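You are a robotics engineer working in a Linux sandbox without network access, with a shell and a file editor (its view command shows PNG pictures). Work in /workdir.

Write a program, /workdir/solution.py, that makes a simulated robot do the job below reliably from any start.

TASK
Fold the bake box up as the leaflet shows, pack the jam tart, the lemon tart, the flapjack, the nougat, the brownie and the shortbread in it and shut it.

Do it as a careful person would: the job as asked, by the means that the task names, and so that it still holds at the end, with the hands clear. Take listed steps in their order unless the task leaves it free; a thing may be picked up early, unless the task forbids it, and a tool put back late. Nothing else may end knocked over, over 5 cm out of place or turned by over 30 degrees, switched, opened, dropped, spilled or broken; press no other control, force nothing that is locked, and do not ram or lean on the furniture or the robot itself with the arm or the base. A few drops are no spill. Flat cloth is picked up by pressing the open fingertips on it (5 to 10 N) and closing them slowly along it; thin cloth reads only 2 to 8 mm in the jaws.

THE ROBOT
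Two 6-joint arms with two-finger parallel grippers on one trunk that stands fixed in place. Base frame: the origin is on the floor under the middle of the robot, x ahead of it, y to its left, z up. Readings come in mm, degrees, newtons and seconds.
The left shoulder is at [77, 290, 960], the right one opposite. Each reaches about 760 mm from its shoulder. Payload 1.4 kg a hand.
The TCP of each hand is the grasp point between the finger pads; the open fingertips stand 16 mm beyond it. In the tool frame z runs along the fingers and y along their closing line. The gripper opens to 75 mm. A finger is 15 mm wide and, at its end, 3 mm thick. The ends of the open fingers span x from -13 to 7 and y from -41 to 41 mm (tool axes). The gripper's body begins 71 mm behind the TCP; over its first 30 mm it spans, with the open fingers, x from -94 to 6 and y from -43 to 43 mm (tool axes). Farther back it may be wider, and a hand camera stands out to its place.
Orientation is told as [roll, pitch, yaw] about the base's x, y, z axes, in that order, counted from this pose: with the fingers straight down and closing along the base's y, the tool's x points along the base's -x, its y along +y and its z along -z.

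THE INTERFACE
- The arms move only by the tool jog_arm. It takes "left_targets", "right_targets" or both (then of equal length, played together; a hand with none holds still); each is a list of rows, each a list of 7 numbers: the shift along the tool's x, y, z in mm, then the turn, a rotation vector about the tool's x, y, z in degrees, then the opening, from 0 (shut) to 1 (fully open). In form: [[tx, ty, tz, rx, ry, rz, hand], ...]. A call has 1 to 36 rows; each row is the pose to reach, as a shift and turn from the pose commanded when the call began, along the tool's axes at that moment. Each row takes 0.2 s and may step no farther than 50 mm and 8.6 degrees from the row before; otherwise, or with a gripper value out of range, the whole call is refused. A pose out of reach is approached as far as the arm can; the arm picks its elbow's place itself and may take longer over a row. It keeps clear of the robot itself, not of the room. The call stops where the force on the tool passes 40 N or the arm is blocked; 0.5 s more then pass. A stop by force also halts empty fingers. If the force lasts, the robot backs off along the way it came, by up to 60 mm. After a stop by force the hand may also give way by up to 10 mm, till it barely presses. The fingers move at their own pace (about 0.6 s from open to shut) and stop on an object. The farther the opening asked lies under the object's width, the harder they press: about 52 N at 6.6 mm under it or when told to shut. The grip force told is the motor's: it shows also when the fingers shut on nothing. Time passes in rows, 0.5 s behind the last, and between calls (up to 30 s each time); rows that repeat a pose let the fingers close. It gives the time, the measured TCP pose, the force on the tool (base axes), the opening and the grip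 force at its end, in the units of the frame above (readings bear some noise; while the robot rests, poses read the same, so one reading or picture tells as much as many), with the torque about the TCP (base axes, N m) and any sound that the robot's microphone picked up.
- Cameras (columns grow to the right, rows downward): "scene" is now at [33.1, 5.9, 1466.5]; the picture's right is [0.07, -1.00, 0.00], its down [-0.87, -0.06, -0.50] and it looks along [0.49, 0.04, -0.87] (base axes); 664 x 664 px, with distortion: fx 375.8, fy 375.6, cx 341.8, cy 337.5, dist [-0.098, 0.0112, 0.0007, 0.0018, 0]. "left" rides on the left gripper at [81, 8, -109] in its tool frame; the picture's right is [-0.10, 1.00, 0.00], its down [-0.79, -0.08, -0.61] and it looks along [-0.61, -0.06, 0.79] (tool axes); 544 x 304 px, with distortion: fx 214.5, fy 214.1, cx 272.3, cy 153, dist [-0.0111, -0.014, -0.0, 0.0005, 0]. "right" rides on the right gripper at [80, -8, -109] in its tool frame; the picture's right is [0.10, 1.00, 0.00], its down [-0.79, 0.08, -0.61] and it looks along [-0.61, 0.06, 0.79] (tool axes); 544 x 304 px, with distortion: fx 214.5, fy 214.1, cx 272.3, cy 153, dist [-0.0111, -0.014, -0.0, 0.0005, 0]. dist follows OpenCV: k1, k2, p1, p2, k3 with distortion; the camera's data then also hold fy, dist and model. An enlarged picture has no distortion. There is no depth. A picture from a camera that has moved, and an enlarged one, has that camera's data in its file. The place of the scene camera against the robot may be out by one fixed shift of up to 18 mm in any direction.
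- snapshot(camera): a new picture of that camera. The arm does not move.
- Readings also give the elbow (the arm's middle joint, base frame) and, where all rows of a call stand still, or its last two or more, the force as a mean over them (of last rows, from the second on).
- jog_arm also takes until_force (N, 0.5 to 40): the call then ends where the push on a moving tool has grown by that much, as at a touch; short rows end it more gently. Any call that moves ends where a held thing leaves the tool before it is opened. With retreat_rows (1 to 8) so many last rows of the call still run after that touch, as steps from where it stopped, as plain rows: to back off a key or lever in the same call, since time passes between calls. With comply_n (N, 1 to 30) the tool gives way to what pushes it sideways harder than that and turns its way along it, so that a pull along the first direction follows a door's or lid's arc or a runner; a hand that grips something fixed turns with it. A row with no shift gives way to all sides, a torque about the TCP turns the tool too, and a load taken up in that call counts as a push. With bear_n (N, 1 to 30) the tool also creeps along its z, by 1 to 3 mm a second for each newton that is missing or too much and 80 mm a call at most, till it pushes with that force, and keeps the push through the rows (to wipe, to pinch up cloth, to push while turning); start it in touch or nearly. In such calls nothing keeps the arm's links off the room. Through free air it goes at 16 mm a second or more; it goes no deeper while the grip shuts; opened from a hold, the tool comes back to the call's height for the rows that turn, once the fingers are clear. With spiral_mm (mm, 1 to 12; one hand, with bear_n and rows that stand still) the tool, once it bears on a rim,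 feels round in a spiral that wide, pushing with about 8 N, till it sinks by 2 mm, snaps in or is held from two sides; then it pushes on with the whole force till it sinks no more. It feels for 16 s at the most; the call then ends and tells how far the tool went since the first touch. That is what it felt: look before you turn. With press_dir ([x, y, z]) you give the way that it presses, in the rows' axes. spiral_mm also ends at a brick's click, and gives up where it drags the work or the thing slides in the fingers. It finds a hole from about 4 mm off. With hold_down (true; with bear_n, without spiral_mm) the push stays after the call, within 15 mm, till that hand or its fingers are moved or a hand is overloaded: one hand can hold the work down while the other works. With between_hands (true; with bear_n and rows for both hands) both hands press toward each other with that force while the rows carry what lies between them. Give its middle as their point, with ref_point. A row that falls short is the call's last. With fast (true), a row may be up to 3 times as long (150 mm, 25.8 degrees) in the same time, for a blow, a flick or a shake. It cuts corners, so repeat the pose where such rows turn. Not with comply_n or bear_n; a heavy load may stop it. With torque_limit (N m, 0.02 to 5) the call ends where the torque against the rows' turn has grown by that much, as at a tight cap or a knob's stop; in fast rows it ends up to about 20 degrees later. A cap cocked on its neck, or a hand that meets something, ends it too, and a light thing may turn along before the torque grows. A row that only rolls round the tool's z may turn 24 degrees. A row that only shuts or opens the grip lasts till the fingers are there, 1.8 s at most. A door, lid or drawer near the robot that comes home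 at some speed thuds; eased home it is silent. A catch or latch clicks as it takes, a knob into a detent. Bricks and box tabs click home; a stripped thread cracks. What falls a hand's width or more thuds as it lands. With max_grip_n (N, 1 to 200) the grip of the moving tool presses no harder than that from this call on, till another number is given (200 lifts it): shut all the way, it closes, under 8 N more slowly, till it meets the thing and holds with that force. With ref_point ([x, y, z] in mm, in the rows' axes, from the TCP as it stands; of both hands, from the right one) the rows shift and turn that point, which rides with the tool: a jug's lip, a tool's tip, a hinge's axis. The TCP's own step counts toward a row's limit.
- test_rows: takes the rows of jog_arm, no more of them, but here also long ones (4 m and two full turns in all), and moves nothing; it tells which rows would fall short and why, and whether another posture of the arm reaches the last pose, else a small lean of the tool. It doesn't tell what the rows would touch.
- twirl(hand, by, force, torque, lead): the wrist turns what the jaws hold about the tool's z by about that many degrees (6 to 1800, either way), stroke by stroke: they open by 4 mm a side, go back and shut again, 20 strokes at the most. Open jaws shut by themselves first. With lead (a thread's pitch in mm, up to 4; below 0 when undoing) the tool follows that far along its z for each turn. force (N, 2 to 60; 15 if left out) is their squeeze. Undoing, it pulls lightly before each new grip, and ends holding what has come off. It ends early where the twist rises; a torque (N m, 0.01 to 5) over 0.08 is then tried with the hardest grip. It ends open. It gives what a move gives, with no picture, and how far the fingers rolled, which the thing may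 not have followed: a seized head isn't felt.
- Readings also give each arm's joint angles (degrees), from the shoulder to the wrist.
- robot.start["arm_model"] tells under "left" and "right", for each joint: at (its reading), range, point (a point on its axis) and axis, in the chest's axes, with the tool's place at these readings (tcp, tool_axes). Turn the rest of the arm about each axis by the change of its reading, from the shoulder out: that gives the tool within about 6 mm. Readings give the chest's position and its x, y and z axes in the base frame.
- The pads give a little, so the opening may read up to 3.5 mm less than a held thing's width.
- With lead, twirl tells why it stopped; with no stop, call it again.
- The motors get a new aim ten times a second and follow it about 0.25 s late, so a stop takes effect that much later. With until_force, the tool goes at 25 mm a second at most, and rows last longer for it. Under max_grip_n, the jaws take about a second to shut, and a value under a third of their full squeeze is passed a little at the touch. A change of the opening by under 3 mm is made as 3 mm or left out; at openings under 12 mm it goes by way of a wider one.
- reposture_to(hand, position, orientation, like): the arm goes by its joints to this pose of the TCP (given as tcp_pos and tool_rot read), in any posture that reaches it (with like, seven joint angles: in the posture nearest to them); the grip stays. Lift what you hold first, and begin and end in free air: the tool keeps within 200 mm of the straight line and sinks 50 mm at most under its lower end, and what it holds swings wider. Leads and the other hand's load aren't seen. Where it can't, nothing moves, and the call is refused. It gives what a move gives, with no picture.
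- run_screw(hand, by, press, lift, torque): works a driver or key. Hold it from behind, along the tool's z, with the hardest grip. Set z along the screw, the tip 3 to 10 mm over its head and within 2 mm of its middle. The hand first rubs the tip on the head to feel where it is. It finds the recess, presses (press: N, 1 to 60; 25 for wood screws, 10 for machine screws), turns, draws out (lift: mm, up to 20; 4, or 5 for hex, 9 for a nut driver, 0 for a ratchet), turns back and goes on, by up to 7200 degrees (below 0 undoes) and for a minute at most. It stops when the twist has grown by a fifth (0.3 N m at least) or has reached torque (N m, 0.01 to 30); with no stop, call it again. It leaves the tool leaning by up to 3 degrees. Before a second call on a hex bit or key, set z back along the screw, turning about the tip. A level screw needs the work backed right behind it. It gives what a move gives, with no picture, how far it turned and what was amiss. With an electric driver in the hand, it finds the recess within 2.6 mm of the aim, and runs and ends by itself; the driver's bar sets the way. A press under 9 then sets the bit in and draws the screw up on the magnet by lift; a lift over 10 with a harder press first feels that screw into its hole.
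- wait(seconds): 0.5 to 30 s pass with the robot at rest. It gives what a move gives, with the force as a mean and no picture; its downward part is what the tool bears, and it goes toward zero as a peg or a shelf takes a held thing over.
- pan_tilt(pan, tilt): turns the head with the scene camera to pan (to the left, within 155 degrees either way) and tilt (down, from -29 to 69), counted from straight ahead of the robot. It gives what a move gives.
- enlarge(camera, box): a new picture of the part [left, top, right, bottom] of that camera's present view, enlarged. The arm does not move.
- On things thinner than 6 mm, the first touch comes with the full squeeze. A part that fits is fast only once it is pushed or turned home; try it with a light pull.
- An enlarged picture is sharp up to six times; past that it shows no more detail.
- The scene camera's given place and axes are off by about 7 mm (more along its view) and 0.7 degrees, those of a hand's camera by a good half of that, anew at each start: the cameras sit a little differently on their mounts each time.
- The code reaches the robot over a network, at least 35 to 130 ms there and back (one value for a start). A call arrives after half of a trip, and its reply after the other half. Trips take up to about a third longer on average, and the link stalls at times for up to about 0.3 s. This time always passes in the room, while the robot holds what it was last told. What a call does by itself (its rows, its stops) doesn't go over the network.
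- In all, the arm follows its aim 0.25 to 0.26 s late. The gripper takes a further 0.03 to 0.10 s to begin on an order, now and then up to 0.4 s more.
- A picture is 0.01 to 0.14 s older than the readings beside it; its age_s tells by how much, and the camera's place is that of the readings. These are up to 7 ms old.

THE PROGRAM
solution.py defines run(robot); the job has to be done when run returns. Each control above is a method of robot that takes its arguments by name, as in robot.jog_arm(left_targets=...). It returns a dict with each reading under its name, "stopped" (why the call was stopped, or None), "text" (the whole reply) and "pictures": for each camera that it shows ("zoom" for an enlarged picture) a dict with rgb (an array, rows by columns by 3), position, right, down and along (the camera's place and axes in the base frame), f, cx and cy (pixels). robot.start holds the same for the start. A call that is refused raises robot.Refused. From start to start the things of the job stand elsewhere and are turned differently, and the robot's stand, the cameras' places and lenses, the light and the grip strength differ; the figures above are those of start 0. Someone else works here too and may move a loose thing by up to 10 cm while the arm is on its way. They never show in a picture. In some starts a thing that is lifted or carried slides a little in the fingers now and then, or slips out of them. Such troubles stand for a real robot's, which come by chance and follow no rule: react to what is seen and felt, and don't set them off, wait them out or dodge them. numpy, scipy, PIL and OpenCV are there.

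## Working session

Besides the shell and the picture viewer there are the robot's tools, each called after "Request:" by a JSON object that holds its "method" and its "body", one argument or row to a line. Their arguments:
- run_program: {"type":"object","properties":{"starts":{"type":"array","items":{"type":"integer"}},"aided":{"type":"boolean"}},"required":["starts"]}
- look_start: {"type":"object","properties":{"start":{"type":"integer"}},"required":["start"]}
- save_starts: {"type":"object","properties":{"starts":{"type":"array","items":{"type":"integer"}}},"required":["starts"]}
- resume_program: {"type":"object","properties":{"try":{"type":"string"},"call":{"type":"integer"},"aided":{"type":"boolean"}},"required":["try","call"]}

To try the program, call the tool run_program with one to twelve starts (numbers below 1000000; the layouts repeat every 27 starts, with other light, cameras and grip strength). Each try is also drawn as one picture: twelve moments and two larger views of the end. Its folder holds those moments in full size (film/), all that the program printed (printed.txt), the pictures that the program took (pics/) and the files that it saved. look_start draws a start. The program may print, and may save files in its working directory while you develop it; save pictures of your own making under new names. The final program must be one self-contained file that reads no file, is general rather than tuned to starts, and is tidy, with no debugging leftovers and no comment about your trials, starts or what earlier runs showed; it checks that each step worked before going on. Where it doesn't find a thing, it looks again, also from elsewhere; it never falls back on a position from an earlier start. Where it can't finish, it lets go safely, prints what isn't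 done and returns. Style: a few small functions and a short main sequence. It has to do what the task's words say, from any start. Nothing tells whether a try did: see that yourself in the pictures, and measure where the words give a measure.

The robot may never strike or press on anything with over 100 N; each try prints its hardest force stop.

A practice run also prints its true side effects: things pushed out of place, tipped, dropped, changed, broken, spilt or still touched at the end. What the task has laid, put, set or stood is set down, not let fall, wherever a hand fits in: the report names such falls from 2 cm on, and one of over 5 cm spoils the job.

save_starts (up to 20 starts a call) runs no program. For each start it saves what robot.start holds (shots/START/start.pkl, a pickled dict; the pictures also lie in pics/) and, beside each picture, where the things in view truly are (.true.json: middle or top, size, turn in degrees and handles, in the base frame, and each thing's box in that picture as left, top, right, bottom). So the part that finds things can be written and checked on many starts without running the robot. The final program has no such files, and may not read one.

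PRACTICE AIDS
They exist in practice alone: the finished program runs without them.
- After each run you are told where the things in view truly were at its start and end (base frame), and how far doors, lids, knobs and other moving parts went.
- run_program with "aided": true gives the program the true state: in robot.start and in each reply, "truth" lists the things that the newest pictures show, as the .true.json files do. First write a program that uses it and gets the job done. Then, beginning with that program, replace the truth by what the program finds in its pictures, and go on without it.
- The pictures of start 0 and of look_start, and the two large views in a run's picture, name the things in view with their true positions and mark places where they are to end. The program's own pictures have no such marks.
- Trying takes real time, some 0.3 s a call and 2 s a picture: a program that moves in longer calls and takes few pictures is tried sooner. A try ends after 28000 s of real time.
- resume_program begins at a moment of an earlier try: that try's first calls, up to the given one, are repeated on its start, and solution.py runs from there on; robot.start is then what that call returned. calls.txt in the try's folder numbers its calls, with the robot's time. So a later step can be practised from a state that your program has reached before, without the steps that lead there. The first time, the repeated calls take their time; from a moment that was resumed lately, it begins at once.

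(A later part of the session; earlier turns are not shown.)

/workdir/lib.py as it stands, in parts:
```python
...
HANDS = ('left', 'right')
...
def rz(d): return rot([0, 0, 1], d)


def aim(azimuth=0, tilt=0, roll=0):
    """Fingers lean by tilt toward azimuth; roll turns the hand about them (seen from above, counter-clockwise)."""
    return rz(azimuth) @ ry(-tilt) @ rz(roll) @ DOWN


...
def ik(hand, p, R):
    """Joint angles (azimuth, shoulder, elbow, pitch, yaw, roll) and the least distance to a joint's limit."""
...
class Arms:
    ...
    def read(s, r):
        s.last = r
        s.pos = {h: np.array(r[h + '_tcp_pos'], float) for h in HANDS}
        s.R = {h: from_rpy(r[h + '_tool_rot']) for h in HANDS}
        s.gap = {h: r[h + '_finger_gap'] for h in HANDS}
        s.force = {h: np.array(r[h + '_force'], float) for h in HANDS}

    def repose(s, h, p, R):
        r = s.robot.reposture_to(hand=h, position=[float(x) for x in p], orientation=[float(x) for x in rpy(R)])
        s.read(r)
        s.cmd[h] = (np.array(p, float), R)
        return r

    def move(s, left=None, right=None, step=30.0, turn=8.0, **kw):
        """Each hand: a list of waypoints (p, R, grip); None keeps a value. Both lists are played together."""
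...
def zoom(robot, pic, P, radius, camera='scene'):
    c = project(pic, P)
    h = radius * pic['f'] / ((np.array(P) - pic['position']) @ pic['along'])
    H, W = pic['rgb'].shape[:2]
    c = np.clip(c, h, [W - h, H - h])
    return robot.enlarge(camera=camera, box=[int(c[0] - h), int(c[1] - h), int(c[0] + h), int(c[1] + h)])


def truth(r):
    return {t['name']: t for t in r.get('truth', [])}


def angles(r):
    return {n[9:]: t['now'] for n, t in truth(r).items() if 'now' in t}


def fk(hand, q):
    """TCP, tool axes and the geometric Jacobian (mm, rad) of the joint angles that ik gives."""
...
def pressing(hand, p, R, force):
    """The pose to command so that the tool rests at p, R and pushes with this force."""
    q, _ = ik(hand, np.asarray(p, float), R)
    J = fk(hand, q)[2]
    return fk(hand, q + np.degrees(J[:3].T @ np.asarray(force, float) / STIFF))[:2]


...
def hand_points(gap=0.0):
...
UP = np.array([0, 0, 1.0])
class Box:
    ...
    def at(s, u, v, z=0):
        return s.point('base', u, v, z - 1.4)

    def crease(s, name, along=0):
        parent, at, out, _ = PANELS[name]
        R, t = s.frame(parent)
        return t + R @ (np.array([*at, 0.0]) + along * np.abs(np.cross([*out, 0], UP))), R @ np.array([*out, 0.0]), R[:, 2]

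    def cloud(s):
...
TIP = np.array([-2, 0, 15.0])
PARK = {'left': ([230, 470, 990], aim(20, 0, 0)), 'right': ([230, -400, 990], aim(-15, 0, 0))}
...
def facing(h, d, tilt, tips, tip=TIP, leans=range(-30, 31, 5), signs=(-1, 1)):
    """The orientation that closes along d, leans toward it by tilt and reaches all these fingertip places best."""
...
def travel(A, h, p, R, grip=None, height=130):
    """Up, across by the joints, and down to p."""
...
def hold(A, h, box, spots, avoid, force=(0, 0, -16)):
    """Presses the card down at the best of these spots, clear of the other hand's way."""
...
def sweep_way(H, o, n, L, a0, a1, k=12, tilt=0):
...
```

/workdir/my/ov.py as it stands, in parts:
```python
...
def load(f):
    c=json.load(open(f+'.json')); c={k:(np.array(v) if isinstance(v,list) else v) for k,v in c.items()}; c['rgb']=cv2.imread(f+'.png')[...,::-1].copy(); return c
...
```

Request:
{"method": "resume_program", "body": {
  "try": "013_start18",
  "call": 36,
  "aided": true
}}

```text
start 18: the program ran to its end; ended at 230 s after 17 calls; force stops 0; side effects: bake box is still touched; picture: runs/014_start18/film.png
truly, at the start (base frame, mm): bake box middle [405.0, 189.0, 741.0], turned -89.0 degrees; jam tart middle [385.0, -54.0, 752.0], turned -176.0 degrees; bake box inside top [407.0, 189.0, 743.0], turned -89.0 degrees; lemon tart middle [309.0, -53.0, 752.0], turned 172.0 degrees; flapjack middle [384.0, -129.0, 753.0], turned -177.0 degrees; nougat middle [308.0, -128.0, 754.0], turned 176.0 degrees; brownie middle [383.0, -204.0, 754.0], turned -173.0 degrees; shortbread middle [307.0, -203.0, 752.0], turned 174.0 degrees; baking tray middle [346.0, -129.0, 744.0], turned 179.0 degrees; bake box right front ear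 middle [304.0, 72.0, 741.0], turned to -0.0 degrees (shut 90.0, open 0.0); bake box front wall middle [305.0, 187.0, 741.0], turned to -0.0 degrees (shut 90.0, open 0.0); bake box right side middle [407.0, 73.0, 741.0], turned to 0.0 degrees (shut 90.0, open 0.0); bake box wall top middle [278.0, 186.0, 741.0], turned to -0.0 degrees (shut 90.0, open 0.0); bake box inner wall middle [251.0, 186.0, 741.0], turned to 0.0 degrees (shut 90.0, open 0.0); bake box right back ear middle [507.0, 75.0, 741.0], turned to 0.0 degrees (shut 90.0, open 0.0); bake box left front ear middle [300.0, 302.0, 741.0], turned to -0.0 degrees (shut 90.0, open 0.0)
truly, at the end (base frame, mm): bake box middle [404.0, 189.0, 741.0], turned -89.0 degrees; jam tart middle [385.0, -54.0, 752.0], turned -176.0 degrees; bake box inside top [406.0, 189.0, 743.0], turned -89.0 degrees; lemon tart middle [309.0, -53.0, 752.0], turned 172.0 degrees; flapjack middle [384.0, -129.0, 753.0], turned -177.0 degrees; nougat middle [308.0, -128.0, 754.0], turned 176.0 degrees; brownie middle [383.0, -204.0, 754.0], turned -173.0 degrees; shortbread middle [307.0, -203.0, 752.0], turned 174.0 degrees; bake box right side middle [406.0, 87.0, 763.0], turned to 63.7 degrees (shut 90.0, open 0.0); bake box front wall middle [304.0, 187.0, 741.0], turned to -0.0 degrees (shut 90.0, open 0.0); bake box back wall middle [504.0, 191.0, 741.0], turned to 0.0 degrees (shut 90.0, open 0.0); bake box left side middle [403.0, 280.0, 765.0], turned to 91.6 degrees (shut 90.0, open 0.0); bake box right front ear middle [303.0, 85.0, 763.0], turned to -0.0 degrees (shut 90.0, open 0.0); bake box wall top middle [277.0, 187.0, 742.0], turned to -0.0 degrees (shut 90.0, open 0.0); bake box right back ear middle [505.0,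 89.0, 763.0], turned to 0.0 degrees (shut 90.0, open 0.0); bake box inner wall middle [250.0, 186.0, 742.0], turned to 0.0 degrees (shut 90.0, open 0.0)
truly, parts that move: bake box right front ear turns from 90 (shut) to 0 (open) degrees: -0 at the start, -0 to -0 on the way, -0 at the end; bake box front wall turns from 90 (shut) to 0 (open) degrees: -0 at the start, -0 to -0 on the way, -0 at the end; bake box right side turns from 90 (shut) to 0 (open) degrees: 0 at the start, 0 to 125.7 on the way, 63.7 at the end; bake box wall top turns from 90 (shut) to 0 (open) degrees: -0 at the start, -0 to -0 on the way, -0 at the end; bake box inner wall turns from 90 (shut) to 0 (open) degrees: 0 at the start, 0 to 0 on the way, 0 at the end; bake box right back ear turns from 90 (shut) to 0 (open) degrees: 0 at the start, 0 to 0 on the way, 0 at the end; bake box left front ear turns from 90 (shut) to 0 (open) degrees: -0 at the start, -76.4 to -0 on the way, -39.1 at the end; bake box left side turns from 90 (shut) to 0 (open) degrees: 0 at the start, 0 to 160.3 on the way, 91.6 at the end
  hold right margin 38 clear 146 walls 50 spot 0 az -30 tilt 20 roll -45
  facing left margin 46 lean 0 sign 1
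over [404. 189. -89.] [135.5]
rest [404. 189. -89.] [70.1]
  facing left margin 45 lean 0 sign 1
over [404. 189. -89.] [140.7]
rest [404. 189. -89.] [78.0]
  facing left margin 45 lean 0 sign 1
over [404. 189. -89.] [142.4]
pressed [404. 189. -89.] [160.3]
[ 0.5  1.7 20.6] [397.3 254.1 766.4]
rest [404. 189. -89.] [91.6]
wait [404. 189. -89.] [91.6, 63.8]
wait [404. 189. -89.] [91.6, 63.7]
wait [404. 189. -89.] [91.6, 63.7]
```

```bash
cd /workdir; ls runs/014_start18/film; ./mont.py -1 'film/*.png@5:' -w 600 -c 3
```

```text
00_0s.png
01_17s.png
02_35s.png
03_51s.png
04_63s.png
05_77s.png
06_100s.png
07_116s.png
08_131s.png
09_150s.png
10_209s.png
11_230s.png
/workdir/runs/014_start18 7
```

View /workdir/my/v.jpg

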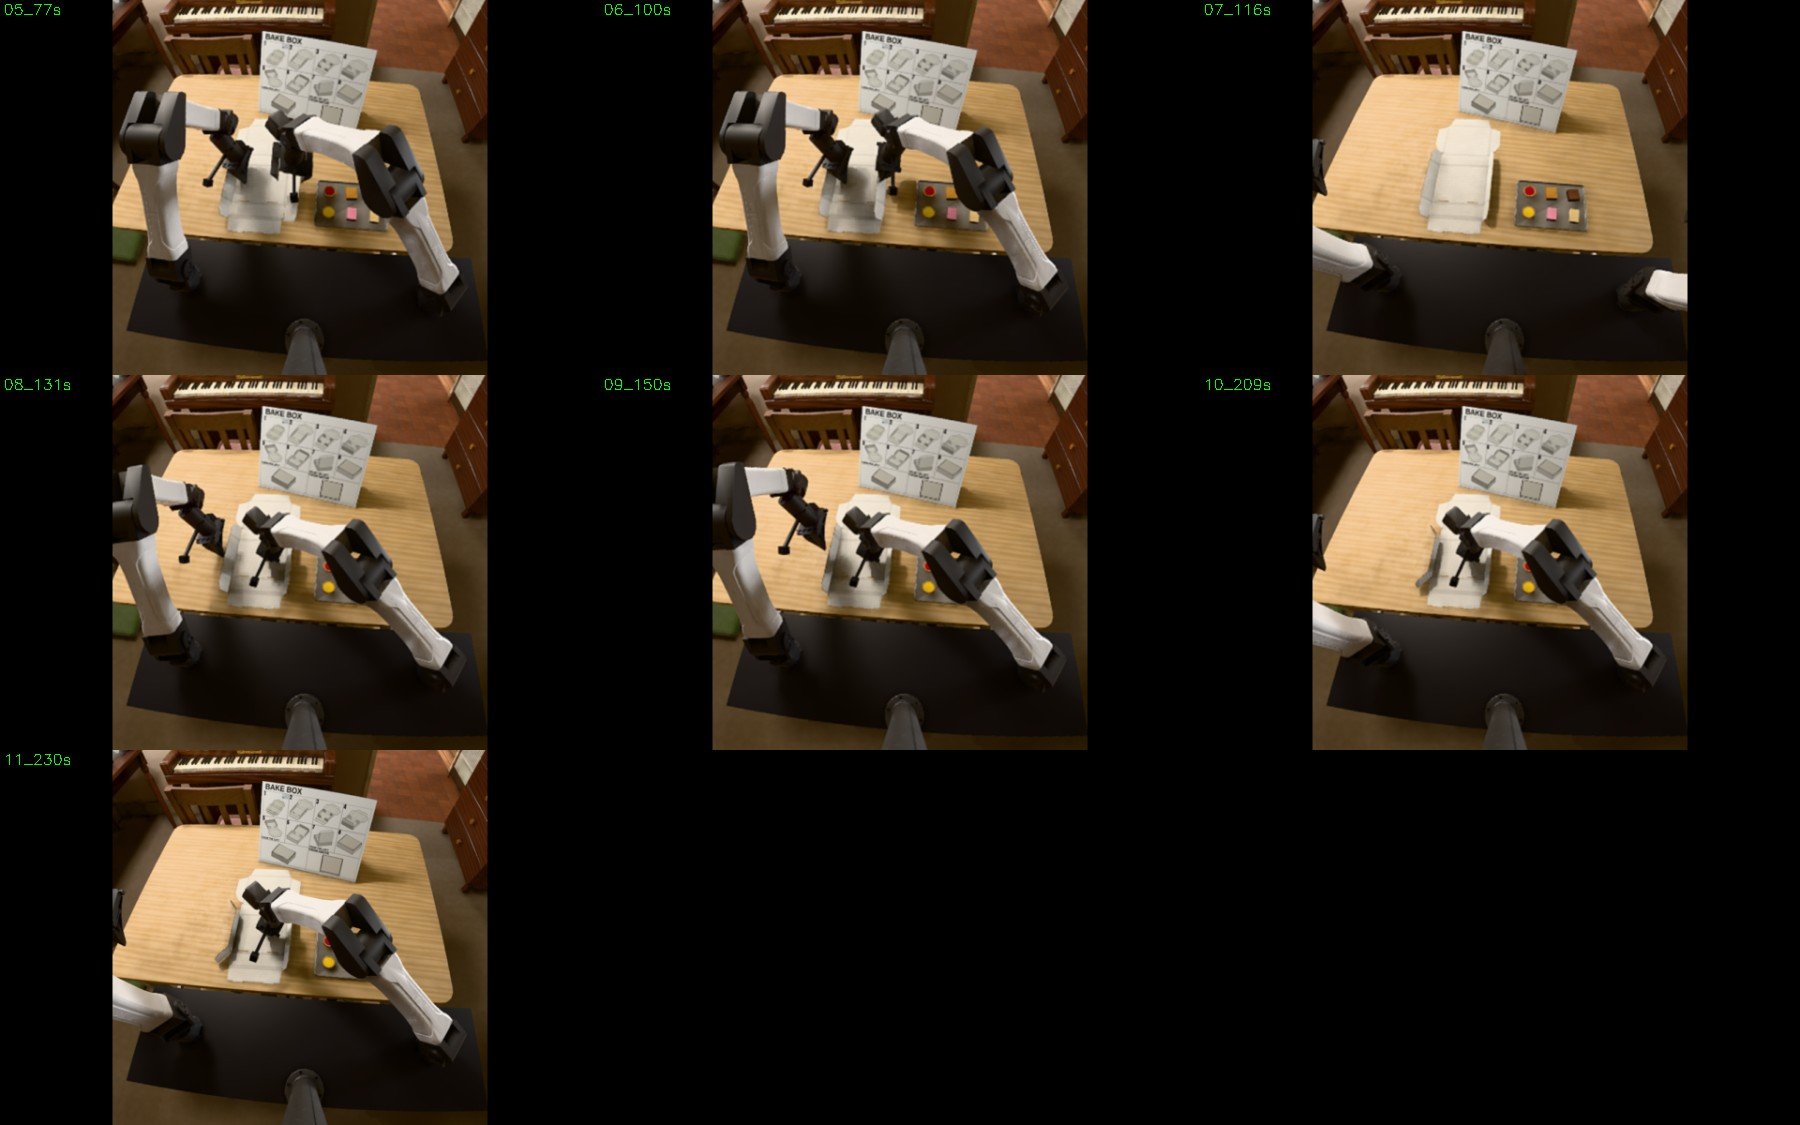

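```bash
cd /workdir; cat > solution.py <<'E'
import sys,time
sys.path.insert(0,'/workdir')
from lib import *
def upd(A,box):
    t=truth(A.last)
    if 'bake box' in t: box.pose[:]=[*t['bake box']['centre'][:2],t['bake box']['yaw']]
    box.angle.update(angles(A.last))
def rep(A,box,tag,*names):
    upd(A,box); an=angles(A.last); print(tag,[an.get(n) for n in names],end='; ',flush=True)
def run(robot):
    A=Arms(robot); box=Box()
    A.read(robot.wait(seconds=0.5)); upd(A,box)
    held=hold(A,'right',box,[box.at(u,0,2) for u in (30,45)],box.cloud()[:1],-16*UP)
    name,h='left side','left'
    H,o,n=box.crease(name)
    way=sweep_way(H,o,n,47.2,42,146,tilt=10)
    R2=facing(h,-o,20,[way[0][0],way[-1][0]])
    travel(A,h,way[0][0]-R2@TIP,R2,0)
    for w in (0,0,0,0,0,10,30,0):
        A.move(**{h:[pressing(h,p-R2@TIP,R2,4.5*t*min(1,i/3)) for i,(p,t) in enumerate(way)]},step=12); rep(A,box,'over',name,'left front ear')
        if w: A.read(robot.wait(seconds=w)); rep(A,box,'held %d'%w,name)
        A.move(**{h:[(p-R2@TIP,R2) for p,t in way[::-1]]},step=12); rep(A,box,'rest',name,'left front ear'); print()
E
```

```text
(no output)
```

Request:
{"method": "resume_program", "body": {
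  "try": "013_start18",
  "call": 36,
  "aided": true
}}

```text
start 18: the program ran to its end; ended at 235 s after 22 calls; force stops 0; side effects: bake box is still touched; picture: runs/015_start18/film.png
truly, at the start (base frame, mm): bake box middle [405.0, 189.0, 741.0], turned -89.0 degrees; jam tart middle [385.0, -54.0, 752.0], turned -176.0 degrees; bake box inside top [407.0, 189.0, 743.0], turned -89.0 degrees; lemon tart middle [309.0, -53.0, 752.0], turned 172.0 degrees; flapjack middle [384.0, -129.0, 753.0], turned -177.0 degrees; nougat middle [308.0, -128.0, 754.0], turned 176.0 degrees; brownie middle [383.0, -204.0, 754.0], turned -173.0 degrees; shortbread middle [307.0, -203.0, 752.0], turned 174.0 degrees; baking tray middle [346.0, -129.0, 744.0], turned 179.0 degrees; bake box right front ear middle [304.0, 72.0, 741.0], turned to -0.0 degrees (shut 90.0, open 0.0); bake box front wall middle [305.0, 187.0, 741.0], turned to -0.0 degrees (shut 90.0, open 0.0); bake box right side middle [407.0, 73.0, 741.0], turned to 0.0 degrees (shut 90.0, open 0.0); bake box wall top middle [278.0, 186.0, 741.0], turned to -0.0 degrees (shut 90.0, open 0.0); bake box inner wall middle [251.0, 186.0, 741.0], turned to 0.0 degrees (shut 90.0, open 0.0); bake box right back ear middle [507.0, 75.0, 741.0], turned to 0.0 degrees (shut 90.0, open 0.0); bake box left front ear middle [300.0, 302.0, 741.0], turned to -0.0 degrees (shut 90.0, open 0.0)
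truly, at the end (base frame, mm): bake box middle [404.0, 189.0, 741.0], turned -89.0 degrees; jam tart middle [385.0, -54.0, 752.0], turned -176.0 degrees; bake box inside top [406.0, 189.0, 743.0], turned -89.0 degrees; lemon tart middle [309.0, -53.0, 752.0], turned 172.0 degrees; flapjack middle [384.0, -129.0, 753.0], turned -177.0 degrees; nougat middle [308.0, -128.0, 754.0], turned 176.0 degrees; brownie middle [383.0, -204.0, 754.0], turned -173.0 degrees; shortbread middle [307.0, -203.0, 752.0], turned 174.0 degrees; bake box left side middle [402.0, 284.0, 765.0], turned to 80.6 degrees (shut 90.0, open 0.0); bake box right side middle [406.0, 87.0, 763.0], turned to 63.7 degrees (shut 90.0, open 0.0); bake box front wall middle [304.0, 187.0, 741.0], turned to -0.0 degrees (shut 90.0, open 0.0); bake box left front ear middle [300.0, 283.0, 765.0], turned to -1.3 degrees (shut 90.0, open 0.0); bake box left back ear middle [502.0, 286.0, 765.0], turned to -1.3 degrees (shut 90.0, open 0.0); bake box back wall middle [504.0, 190.0, 741.0], turned to 0.0 degrees (shut 90.0, open 0.0); bake box right front ear middle [303.0, 85.0, 763.0], turned to -0.0 degrees (shut 90.0, open 0.0); bake box wall top middle [277.0, 187.0, 741.0], turned to -0.0 degrees (shut 90.0, open 0.0)
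truly, parts that move: bake box right front ear turns from 90 (shut) to 0 (open) degrees: -0 at the start, -0 to -0 on the way, -0 at the end; bake box front wall turns from 90 (shut) to 0 (open) degrees: -0 at the start, -0 to -0 on the way, -0 at the end; bake box right side turns from 90 (shut) to 0 (open) degrees: 0 at the start, 0 to 63.8 on the way, 63.7 at the end; bake box wall top turns from 90 (shut) to 0 (open) degrees: -0 at the start, -0 to -0 on the way, -0 at the end; bake box inner wall turns from 90 (shut) to 0 (open) degrees: 0 at the start, 0 to 0 on the way, -0 at the end; bake box right back ear turns from 90 (shut) to 0 (open) degrees: 0 at the start, 0 to 0 on the way, 0 at the end; bake box left front ear turns from 90 (shut) to 0 (open) degrees: -0 at the start, -2.9 to -0 on the way, -1.3 at the end; bake box left side turns from 90 (shut) to 0 (open) degrees: 57.4 at the start, 57.4 to 136 on the way, 80.6 at the end
  hold right margin 38 clear 146 walls 50 spot 0 az -30 tilt 20 roll -45
  facing left margin 46 lean 0 sign 1
over [133.9, 0.0]; rest [68.1, 0.0]; 
over [134.6, -0.6]; rest [72.4, -0.8]; 
over [135.3, -1.7]; rest [75.2, -1.3]; 
over [135.1, -1.5]; rest [76.9, -1.4]; 
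over [135.9, -2.6]; rest [78.1, -1.3]; 
over [135.4, -1.9]; held 10 [135.4]; rest [80.3, -1.3]; 
over [135.5, -2.1]; held 30 [135.5]; rest [80.5, -1.2]; 
over [136.0, -2.9]; rest [80.6, -1.3];
```

```bash
cd /workdir; cat my/ov.py | head -30; python - <<'E'
import pickle,json,glob
import numpy as np
for s in range(27):
    t=json.load(open(glob.glob(f'shots/{s}/pics/*scene.true.json')[0]))
    t=t if isinstance(t,list) else t.get('things',t)
    d={x['name']:x for x in t}
    b=d.get('bake box'); tr=d.get('baking tray')
    print(s, b and (b['centre'][:2],b['yaw']), tr and (tr['centre'][:2],tr['yaw']))
E
cat > solution.py <<'E'
import sys,time,pickle
sys.path.insert(0,'/workdir')
from lib import *
def run(robot):
    t0=time.time()
    A=Arms(robot); box=Box(); sc=robot.start['pictures']['scene']
    for h in HANDS: A.repose(h,*PARK[h])
    r=robot.snapshot(camera='scene'); t=truth(r)
    box.pose[:]=[*t['bake box']['centre'][:2],t['bake box']['yaw']]
    log=[r,zoom(robot,sc,box.at(0,60,0),290)]
    rng=np.random.default_rng(1)
    for h in HANDS:
        k=0; poses=[]
        while len(poses)<14:
            R=aim(rng.uniform(-180,180),rng.uniform(0,40),0); R=R@rz(rng.uniform(-180,180))
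            look=R@np.array([-.61,0,.79])
            if look[2]>-.6: continue
            cam=box.at(rng.uniform(-60,60),rng.uniform(-60,100),0)-look*rng.uniform(200,290)
            p=cam-R@np.array([81,0,-109])
            q,m=ik(h,p,R)
            if m>8 and 810<p[2]<900 and p[0]<520 and (hand_points(75)@R.T+p)[:,2].min()>790: poses.append((q[5],p,R))
        for _,p,R in sorted(poses,key=lambda x:x[0]):
            qa,qb=ik(h,*A.cmd[h])[0],ik(h,p,R)[0]
            way=[fk(h,qa+t*(qb-qa))[:2] for t in np.linspace(0,1,int(np.abs(qa-qb).max()/6)+2)[1:]]
            way=[(c+max(0,810-c[2])*UP,Rc) for c,Rc in way]
            m=A.move(**{h:way+way[-1:]},step=45)
            r=robot.snapshot(camera=h); r['cmd']=(p,R); r['hand']=h; r['move']=dict(m); log.append(r)
        A.repose(h,*PARK[h])
    pickle.dump([dict(r) for r in log],open('log.pkl','wb'))
    print(time.time()-t0, list(r.keys()), {k:v for k,v in r['pictures'][h].items() if k!='rgb'})
E
```

```text
import sys; sys.path.insert(0,'/workdir')
from lib import *
def load(f):
    c=json.load(open(f+'.json')); c={k:(np.array(v) if isinstance(v,list) else v) for k,v in c.items()}; c['rgb']=cv2.imread(f+'.png')[...,::-1].copy(); return c
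if __name__=='__main__':
  out=[]
  for f,p,R,g in (('runs/004_start0/pics/002_zoom',[380.2,79.1,1051],aim(-90,90,90),75),('runs/004_start0/pics/005_zoom',[380.2,80.9,1049.3],aim(-90,90,0),75),('runs/005_start18/pics/046_zoom',[403.8,354.5,782.8],aim(-90,0,90),0)):
    c=load(f); im=(255*(c['rgb'][...,::-1]/255.)**.5).astype('u1').copy()
    for q in project(c,hand_points(g)@R.T+p): cv2.circle(im,tuple(int(x) for x in q),2,(0,255,0),-1)
    out.append(cv2.resize(im,(560,560)))
  cv2.imwrite('my/v.jpg',np.hstack(out))
0 ([484.0, 207.0], -30.0) None
1 ([486.0, 248.0], -9.0) None
2 ([393.0, 192.0], 7.0) ([414.0, -180.0], -143.0)
3 ([417.0, 239.0], -98.0) ([367.0, -101.0], -31.0)
4 ([462.0, 114.0], -40.0) None
5 ([499.0, 242.0], -39.0) None
6 ([559.0, 244.0], 32.0) None
7 ([506.0, 220.0], 11.0) None
8 ([478.0, 137.0], -43.0) None
9 ([374.0, 188.0], -71.0) None
10 ([517.0, 205.0], -11.0) ([421.0, -223.0], 106.0)
11 ([394.0, 178.0], -37.0) ([506.0, -182.0], -168.0)
12 ([469.0, 206.0], 51.0) ([514.0, -189.0], 138.0)
13 ([485.0, 149.0], -37.0) ([522.0, -206.0], 36.0)
14 ([415.0, 113.0], -61.0) None
15 ([397.0, 143.0], -72.0) ([439.0, -162.0], -63.0)
16 ([517.0, 256.0], -24.0) ([557.0, -176.0], -10.0)
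17 ([397.0, 229.0], -106.0) ([372.0, -129.0], -81.0)
18 ([405.0, 189.0], -89.0) ([346.0, -129.0], 179.0)
19 ([422.0, 251.0], -122.0) ([402.0, -81.0], 24.0)
20 ([447.0, 318.0], -27.0) None
21 ([297.0, 150.0], -28.0) ([275.0, -171.0], 172.0)
22 ([335.0, 365.0], -68.0) None
23 ([453.0, 111.0], 4.0) None
24 ([287.0, 206.0], -101.0) ([299.0, -83.0], 177.0)
25 ([348.0, 329.0], -21.0) ([319.0, -44.0], 28.0)
26 ([345.0, 235.0], -15.0) ([272.0, -96.0], -5.0)
```

Request:
{"method": "run_program", "body": {
  "starts": [18,2,45],
  "aided": true
}}

```text
start 18: the program ran to its end; ended at 75 s after 62 calls; force stops 0; side effects: none; picture: runs/016_start18/film.png
truly, at the start (base frame, mm): bake box middle [405.0, 189.0, 741.0], turned -89.0 degrees; jam tart middle [385.0, -54.0, 752.0], turned -176.0 degrees; bake box inside top [407.0, 189.0, 743.0], turned -89.0 degrees; lemon tart middle [309.0, -53.0, 752.0], turned 172.0 degrees; flapjack middle [384.0, -129.0, 753.0], turned -177.0 degrees; nougat middle [308.0, -128.0, 754.0], turned 176.0 degrees; brownie middle [383.0, -204.0, 754.0], turned -173.0 degrees; shortbread middle [307.0, -203.0, 752.0], turned 174.0 degrees; baking tray middle [346.0, -129.0, 744.0], turned 179.0 degrees; bake box right front ear middle [304.0, 72.0, 741.0], turned to -0.0 degrees (shut 90.0, open 0.0); bake box front wall middle [305.0, 187.0, 741.0], turned to -0.0 degrees (shut 90.0, open 0.0); bake box right side middle [407.0, 73.0, 741.0], turned to 0.0 degrees (shut 90.0, open 0.0); bake box wall top middle [278.0, 186.0, 741.0], turned to -0.0 degrees (shut 90.0, open 0.0); bake box inner wall middle [251.0, 186.0, 741.0], turned to 0.0 degrees (shut 90.0, open 0.0); bake box right back ear middle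 [507.0, 75.0, 741.0], turned to 0.0 degrees (shut 90.0, open 0.0); bake box left front ear middle [300.0, 302.0, 741.0], turned to -0.0 degrees (shut 90.0, open 0.0)
truly, at the end (base frame, mm): bake box middle [405.0, 189.0, 741.0], turned -89.0 degrees; jam tart middle [385.0, -54.0, 752.0], turned -176.0 degrees; bake box inside top [407.0, 189.0, 743.0], turned -89.0 degrees; lemon tart middle [309.0, -53.0, 752.0], turned 172.0 degrees; flapjack middle [384.0, -129.0, 753.0], turned -177.0 degrees; nougat middle [308.0, -128.0, 754.0], turned 176.0 degrees; brownie middle [383.0, -204.0, 754.0], turned -173.0 degrees; shortbread middle [307.0, -203.0, 752.0], turned 174.0 degrees; bake box left front ear middle [300.0, 302.0, 741.0], turned to -0.0 degrees (shut 90.0, open 0.0); bake box left side middle [403.0, 304.0, 741.0], turned to 0.0 degrees (shut 90.0, open 0.0); bake box inner wall middle [251.0, 186.0, 741.0], turned to 0.0 degrees (shut 90.0, open 0.0); bake box wall top middle [278.0, 186.0, 741.0], turned to -0.0 degrees (shut 90.0, open 0.0); bake box front wall middle [305.0, 187.0, 741.0], turned to -0.0 degrees (shut 90.0, open 0.0); baking tray middle [346.0, -129.0, 744.0], turned 179.0 degrees; bake box left back ear middle [502.0, 305.0, 741.0], turned to 0.0 degrees (shut 90.0, open 0.0)
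truly, parts that move: bake box right front ear turns from 90 (shut) to 0 (open) degrees: -0 at the start, -0 to -0 on the way, -0 at the end; bake box front wall turns from 90 (shut) to 0 (open) degrees: -0 at the start, -0 to -0 on the way, -0 at the end; bake box right side turns from 90 (shut) to 0 (open) degrees: 0 at the start, 0 to 0 on the way, 0 at the end; bake box wall top turns from 90 (shut) to 0 (open) degrees: -0 at the start, -0 to -0 on the way, -0 at the end; bake box inner wall turns from 90 (shut) to 0 (open) degrees: 0 at the start, 0 to 0 on the way, 0 at the end; bake box right back ear turns from 90 (shut) to 0 (open) degrees: 0 at the start, 0 to 0 on the way, 0 at the end; bake box left front ear turns from 90 (shut) to 0 (open) degrees: -0 at the start, -0 to -0 on the way, -0 at the end; bake box left side turns from 90 (shut) to 0 (open) degrees: 0 at the start, 0 to 0 on the way, 0 at the end
117.06154918670654 ['stopped', 'text', 'taken', 'truth', 'pictures', 'cmd', 'hand', 'move'] {'position': array([357.7, 223.6, 932. ]), 'right': array([0.8, 0.6, 0.3]), 'down': array([ 0.4, -0.8,  0.5]), 'along': array([ 0.5, -0.3, -0.8]), 'f': 214.5, 'cx': 272.3, 'cy': 153.0, 'fy': 214.1, 'dist': array([-0., -0., -0.,  0.,  0.]), 'model': 'radial', 'age_s': 0.034}

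start 2: the program ran to its end; ended at 70 s after 62 calls; force stops 0; side effects: none; picture: runs/016_start2/film.png
truly, at the start (base frame, mm): bake box middle [393.0, 192.0, 741.0], turned 7.0 degrees; jam tart middle [399.0, -97.0, 752.0], turned -138.0 degrees; bake box inside top [392.0, 194.0, 743.0], turned 7.0 degrees; lemon tart middle [339.0, -143.0, 752.0], turned -150.0 degrees; flapjack middle [444.0, -157.0, 753.0], turned -139.0 degrees; nougat middle [384.0, -203.0, 754.0], turned -146.0 degrees; brownie middle [489.0, -217.0, 754.0], turned -135.0 degrees; shortbread middle [429.0, -263.0, 752.0], turned -148.0 degrees; baking tray middle [414.0, -180.0, 744.0], turned -143.0 degrees; bake box left front ear middle [291.0, 77.0, 741.0], turned to -0.0 degrees (shut 90.0, open 0.0); bake box left side middle [278.0, 178.0, 741.0], turned to 0.0 degrees (shut 90.0, open 0.0); bake box front wall middle [405.0, 92.0, 741.0], turned to -0.0 degrees (shut 90.0, open 0.0); bake box wall top middle [408.0, 66.0, 741.0], turned to -0.0 degrees (shut 90.0, open 0.0); bake box inner wall middle [411.0, 40.0, 741.0], turned to 0.0 degrees (shut 90.0, open 0.0); bake box left back ear middle [267.0, 277.0, 741.0], turned to 0.0 degrees (shut 90.0, open 0.0); bake box back wall middle [381.0, 292.0, 741.0], turned to -0.0 degrees (shut 90.0, open 0.0)
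truly, at the end (base frame, mm): bake box middle [393.0, 192.0, 741.0], turned 7.0 degrees; jam tart middle [399.0, -97.0, 752.0], turned -138.0 degrees; bake box inside top [392.0, 194.0, 743.0], turned 7.0 degrees; lemon tart middle [339.0, -143.0, 752.0], turned -150.0 degrees; flapjack middle [444.0, -157.0, 753.0], turned -139.0 degrees; nougat middle [384.0, -203.0, 754.0], turned -146.0 degrees; brownie middle [489.0, -217.0, 754.0], turned -135.0 degrees; shortbread middle [429.0, -263.0, 752.0], turned -148.0 degrees; bake box left lid wing middle [265.0, 376.0, 741.0], turned to 0.0 degrees (shut 90.0, open 0.0); bake box lid flap middle [358.0, 476.0, 741.0], turned to 0.0 degrees (shut 90.0, open 0.0); bake box lid middle [369.0, 386.0, 741.0], turned to 0.0 degrees (shut 90.0, open 0.0); bake box left back ear middle [267.0, 277.0, 741.0], turned to 0.0 degrees (shut 90.0, open 0.0); bake box back wall middle [381.0, 292.0, 741.0], turned to -0.0 degrees (shut 90.0, open 0.0); bake box right lid wing middle [473.0, 401.0, 741.0], turned to 0.0 degrees (shut 90.0, open 0.0); baking tray middle [414.0, -180.0, 744.0], turned -143.0 degrees; bake box left side middle [278.0, 178.0, 741.0], turned to 0.0 degrees (shut 90.0, open 0.0)
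truly, parts that move: bake box left front ear turns from 90 (shut) to 0 (open) degrees: -0 at the start, -0 to -0 on the way, -0 at the end; bake box left side turns from 90 (shut) to 0 (open) degrees: 0 at the start, 0 to 0 on the way, 0 at the end; bake box front wall turns from 90 (shut) to 0 (open) degrees: -0 at the start, -0 to -0 on the way, -0 at the end; bake box wall top turns from 90 (shut) to 0 (open) degrees: -0 at the start, -0 to -0 on the way, -0 at the end; bake box inner wall turns from 90 (shut) to 0 (open) degrees: 0 at the start, 0 to 0 on the way, 0 at the end; bake box left back ear turns from 90 (shut) to 0 (open) degrees: 0 at the start, 0 to 0 on the way, 0 at the end; bake box back wall turns from 90 (shut) to 0 (open) degrees: -0 at the start, -0 to -0 on the way, -0 at the end; bake box left lid wing turns from 90 (shut) to 0 (open) degrees: 0 at the start, 0 to 0 on the way, 0 at the end
106.33043241500854 ['stopped', 'text', 'taken', 'truth', 'pictures', 'cmd', 'hand', 'move'] {'position': array([354.3, 167.2, 996.9]), 'right': array([0.7, 0.6, 0.3]), 'down': array([ 0.6, -0.8,  0.1]), 'along': array([ 0.3,  0.2, -0.9]), 'f': 214.5, 'cx': 272.3, 'cy': 153.0, 'fy': 214.1, 'dist': array([-0., -0., -0.,  0.,  0.]), 'model': 'radial', 'age_s': 0.024}

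start 45: the program ran to its end; ended at 72 s after 62 calls; force stops 0; side effects: none; picture: runs/016_start45/film.png
truly, at the start (base frame, mm): bake box middle [405.0, 189.0, 741.0], turned -89.0 degrees; jam tart middle [385.0, -54.0, 752.0], turned -176.0 degrees; bake box inside top [407.0, 189.0, 743.0], turned -89.0 degrees; lemon tart middle [309.0, -53.0, 752.0], turned 172.0 degrees; flapjack middle [384.0, -129.0, 753.0], turned -177.0 degrees; nougat middle [308.0, -128.0, 754.0], turned 176.0 degrees; brownie middle [383.0, -204.0, 754.0], turned -173.0 degrees; shortbread middle [307.0, -203.0, 752.0], turned 174.0 degrees; bake box right front ear middle [304.0, 72.0, 741.0], turned to -0.0 degrees (shut 90.0, open 0.0); baking tray middle [346.0, -129.0, 744.0], turned 179.0 degrees; bake box right side middle [407.0, 73.0, 741.0], turned to 0.0 degrees (shut 90.0, open 0.0); bake box front wall middle [305.0, 187.0, 741.0], turned to -0.0 degrees (shut 90.0, open 0.0); bake box wall top middle [278.0, 186.0, 741.0], turned to -0.0 degrees (shut 90.0, open 0.0); bake box inner wall middle [251.0, 186.0, 741.0], turned to 0.0 degrees (shut 90.0, open 0.0); bake box right back ear middle [507.0, 75.0, 741.0], turned to 0.0 degrees (shut 90.0, open 0.0); bake box back wall middle [505.0, 190.0, 741.0], turned to -0.0 degrees (shut 90.0, open 0.0)
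truly, at the end (base frame, mm): bake box middle [405.0, 189.0, 741.0], turned -89.0 degrees; jam tart middle [385.0, -54.0, 752.0], turned -176.0 degrees; bake box inside top [407.0, 189.0, 743.0], turned -89.0 degrees; lemon tart middle [309.0, -53.0, 752.0], turned 172.0 degrees; flapjack middle [384.0, -129.0, 753.0], turned -177.0 degrees; nougat middle [308.0, -128.0, 754.0], turned 176.0 degrees; brownie middle [383.0, -204.0, 754.0], turned -173.0 degrees; shortbread middle [307.0, -203.0, 752.0], turned 174.0 degrees; bake box left front ear middle [300.0, 302.0, 741.0], turned to -0.0 degrees (shut 90.0, open 0.0); bake box left side middle [403.0, 304.0, 741.0], turned to 0.0 degrees (shut 90.0, open 0.0); bake box inner wall middle [251.0, 186.0, 741.0], turned to 0.0 degrees (shut 90.0, open 0.0); bake box wall top middle [278.0, 186.0, 741.0], turned to -0.0 degrees (shut 90.0, open 0.0); bake box front wall middle [305.0, 187.0, 741.0], turned to -0.0 degrees (shut 90.0, open 0.0); baking tray middle [346.0, -129.0, 744.0], turned 179.0 degrees; bake box left back ear middle [502.0, 305.0, 741.0], turned to 0.0 degrees (shut 90.0, open 0.0)
truly, parts that move: bake box right front ear turns from 90 (shut) to 0 (open) degrees: -0 at the start, -0 to -0 on the way, -0 at the end; bake box right side turns from 90 (shut) to 0 (open) degrees: 0 at the start, 0 to 0 on the way, 0 at the end; bake box front wall turns from 90 (shut) to 0 (open) degrees: -0 at the start, -0 to -0 on the way, -0 at the end; bake box wall top turns from 90 (shut) to 0 (open) degrees: -0 at the start, -0 to -0 on the way, -0 at the end; bake box inner wall turns from 90 (shut) to 0 (open) degrees: 0 at the start, 0 to 0 on the way, 0 at the end; bake box right back ear turns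 from 90 (shut) to 0 (open) degrees: 0 at the start, 0 to 0 on the way, 0 at the end; bake box back wall turns from 90 (shut) to 0 (open) degrees: -0 at the start, -0 to -0 on the way, -0 at the end; bake box left front ear turns from 90 (shut) to 0 (open) degrees: -0 at the start, -0 to -0 on the way, -0 at the end
112.78688144683838 ['stopped', 'text', 'taken', 'truth', 'pictures', 'cmd', 'hand', 'move'] {'position': array([358.7, 223.1, 931.2]), 'right': array([0.8, 0.6, 0.3]), 'down': array([ 0.4, -0.8,  0.5]), 'along': array([ 0.5, -0.3, -0.8]), 'f': 214.5, 'cx': 272.3, 'cy': 153.0, 'fy': 214.1, 'dist': array([-0., -0., -0.,  0.,  0.]), 'model': 'radial', 'age_s': 0.033}
```

```bash
cd /workdir; for r in runs/016*; do ls -l --time-style=full-iso $r/pics | sed -n '2p;$p' | awk '{print $7,$9}'; ls -l --time-style=full-iso $r/log.pkl | awk '{print $7,$9}'; done
python - <<'E'
import pickle,cv2,numpy as np
ims=[]
for s in (18,2,45):
    L=pickle.load(open(f'runs/016_start{s}/log.pkl','rb'))
    ims.append(np.hstack([r['pictures'][r['hand']]['rgb'] for r in L[3::8]]))
cv2.imwrite('my/v.jpg',np.vstack(ims)[...,::-1])
print(L[3]['text'][:600], L[3]['taken'], list(L[3]['move'].keys()))
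E
```

```text
00:00:00.000000000 000_left.json
00:00:00.000000000 072_right.png
21:16:00.325884876 runs/016_start18/log.pkl
00:00:00.000000000 000_left.json
00:00:00.000000000 071_right.png
21:15:59.709884854 runs/016_start2/log.pkl
00:00:00.000000000 000_left.json
00:00:00.000000000 072_right.png
21:16:06.173885090 runs/016_start45/log.pkl
taken  ['stopped', 'text', 'time_s', 'left_tcp_pos', 'left_tool_rot', 'left_force', 'left_ft_torque', 'left_finger_gap', 'left_finger_force', 'left_joint angles', 'left_elbow', 'right_tcp_pos', 'right_tool_rot', 'right_force', 'right_ft_torque', 'right_finger_gap', 'right_finger_force', 'right_joint angles', 'right_elbow', "left joints allow a turn about the tool's z of", 'chest position', 'chest axes', 'head pan, tilt', 'truth', 'pictures']
```

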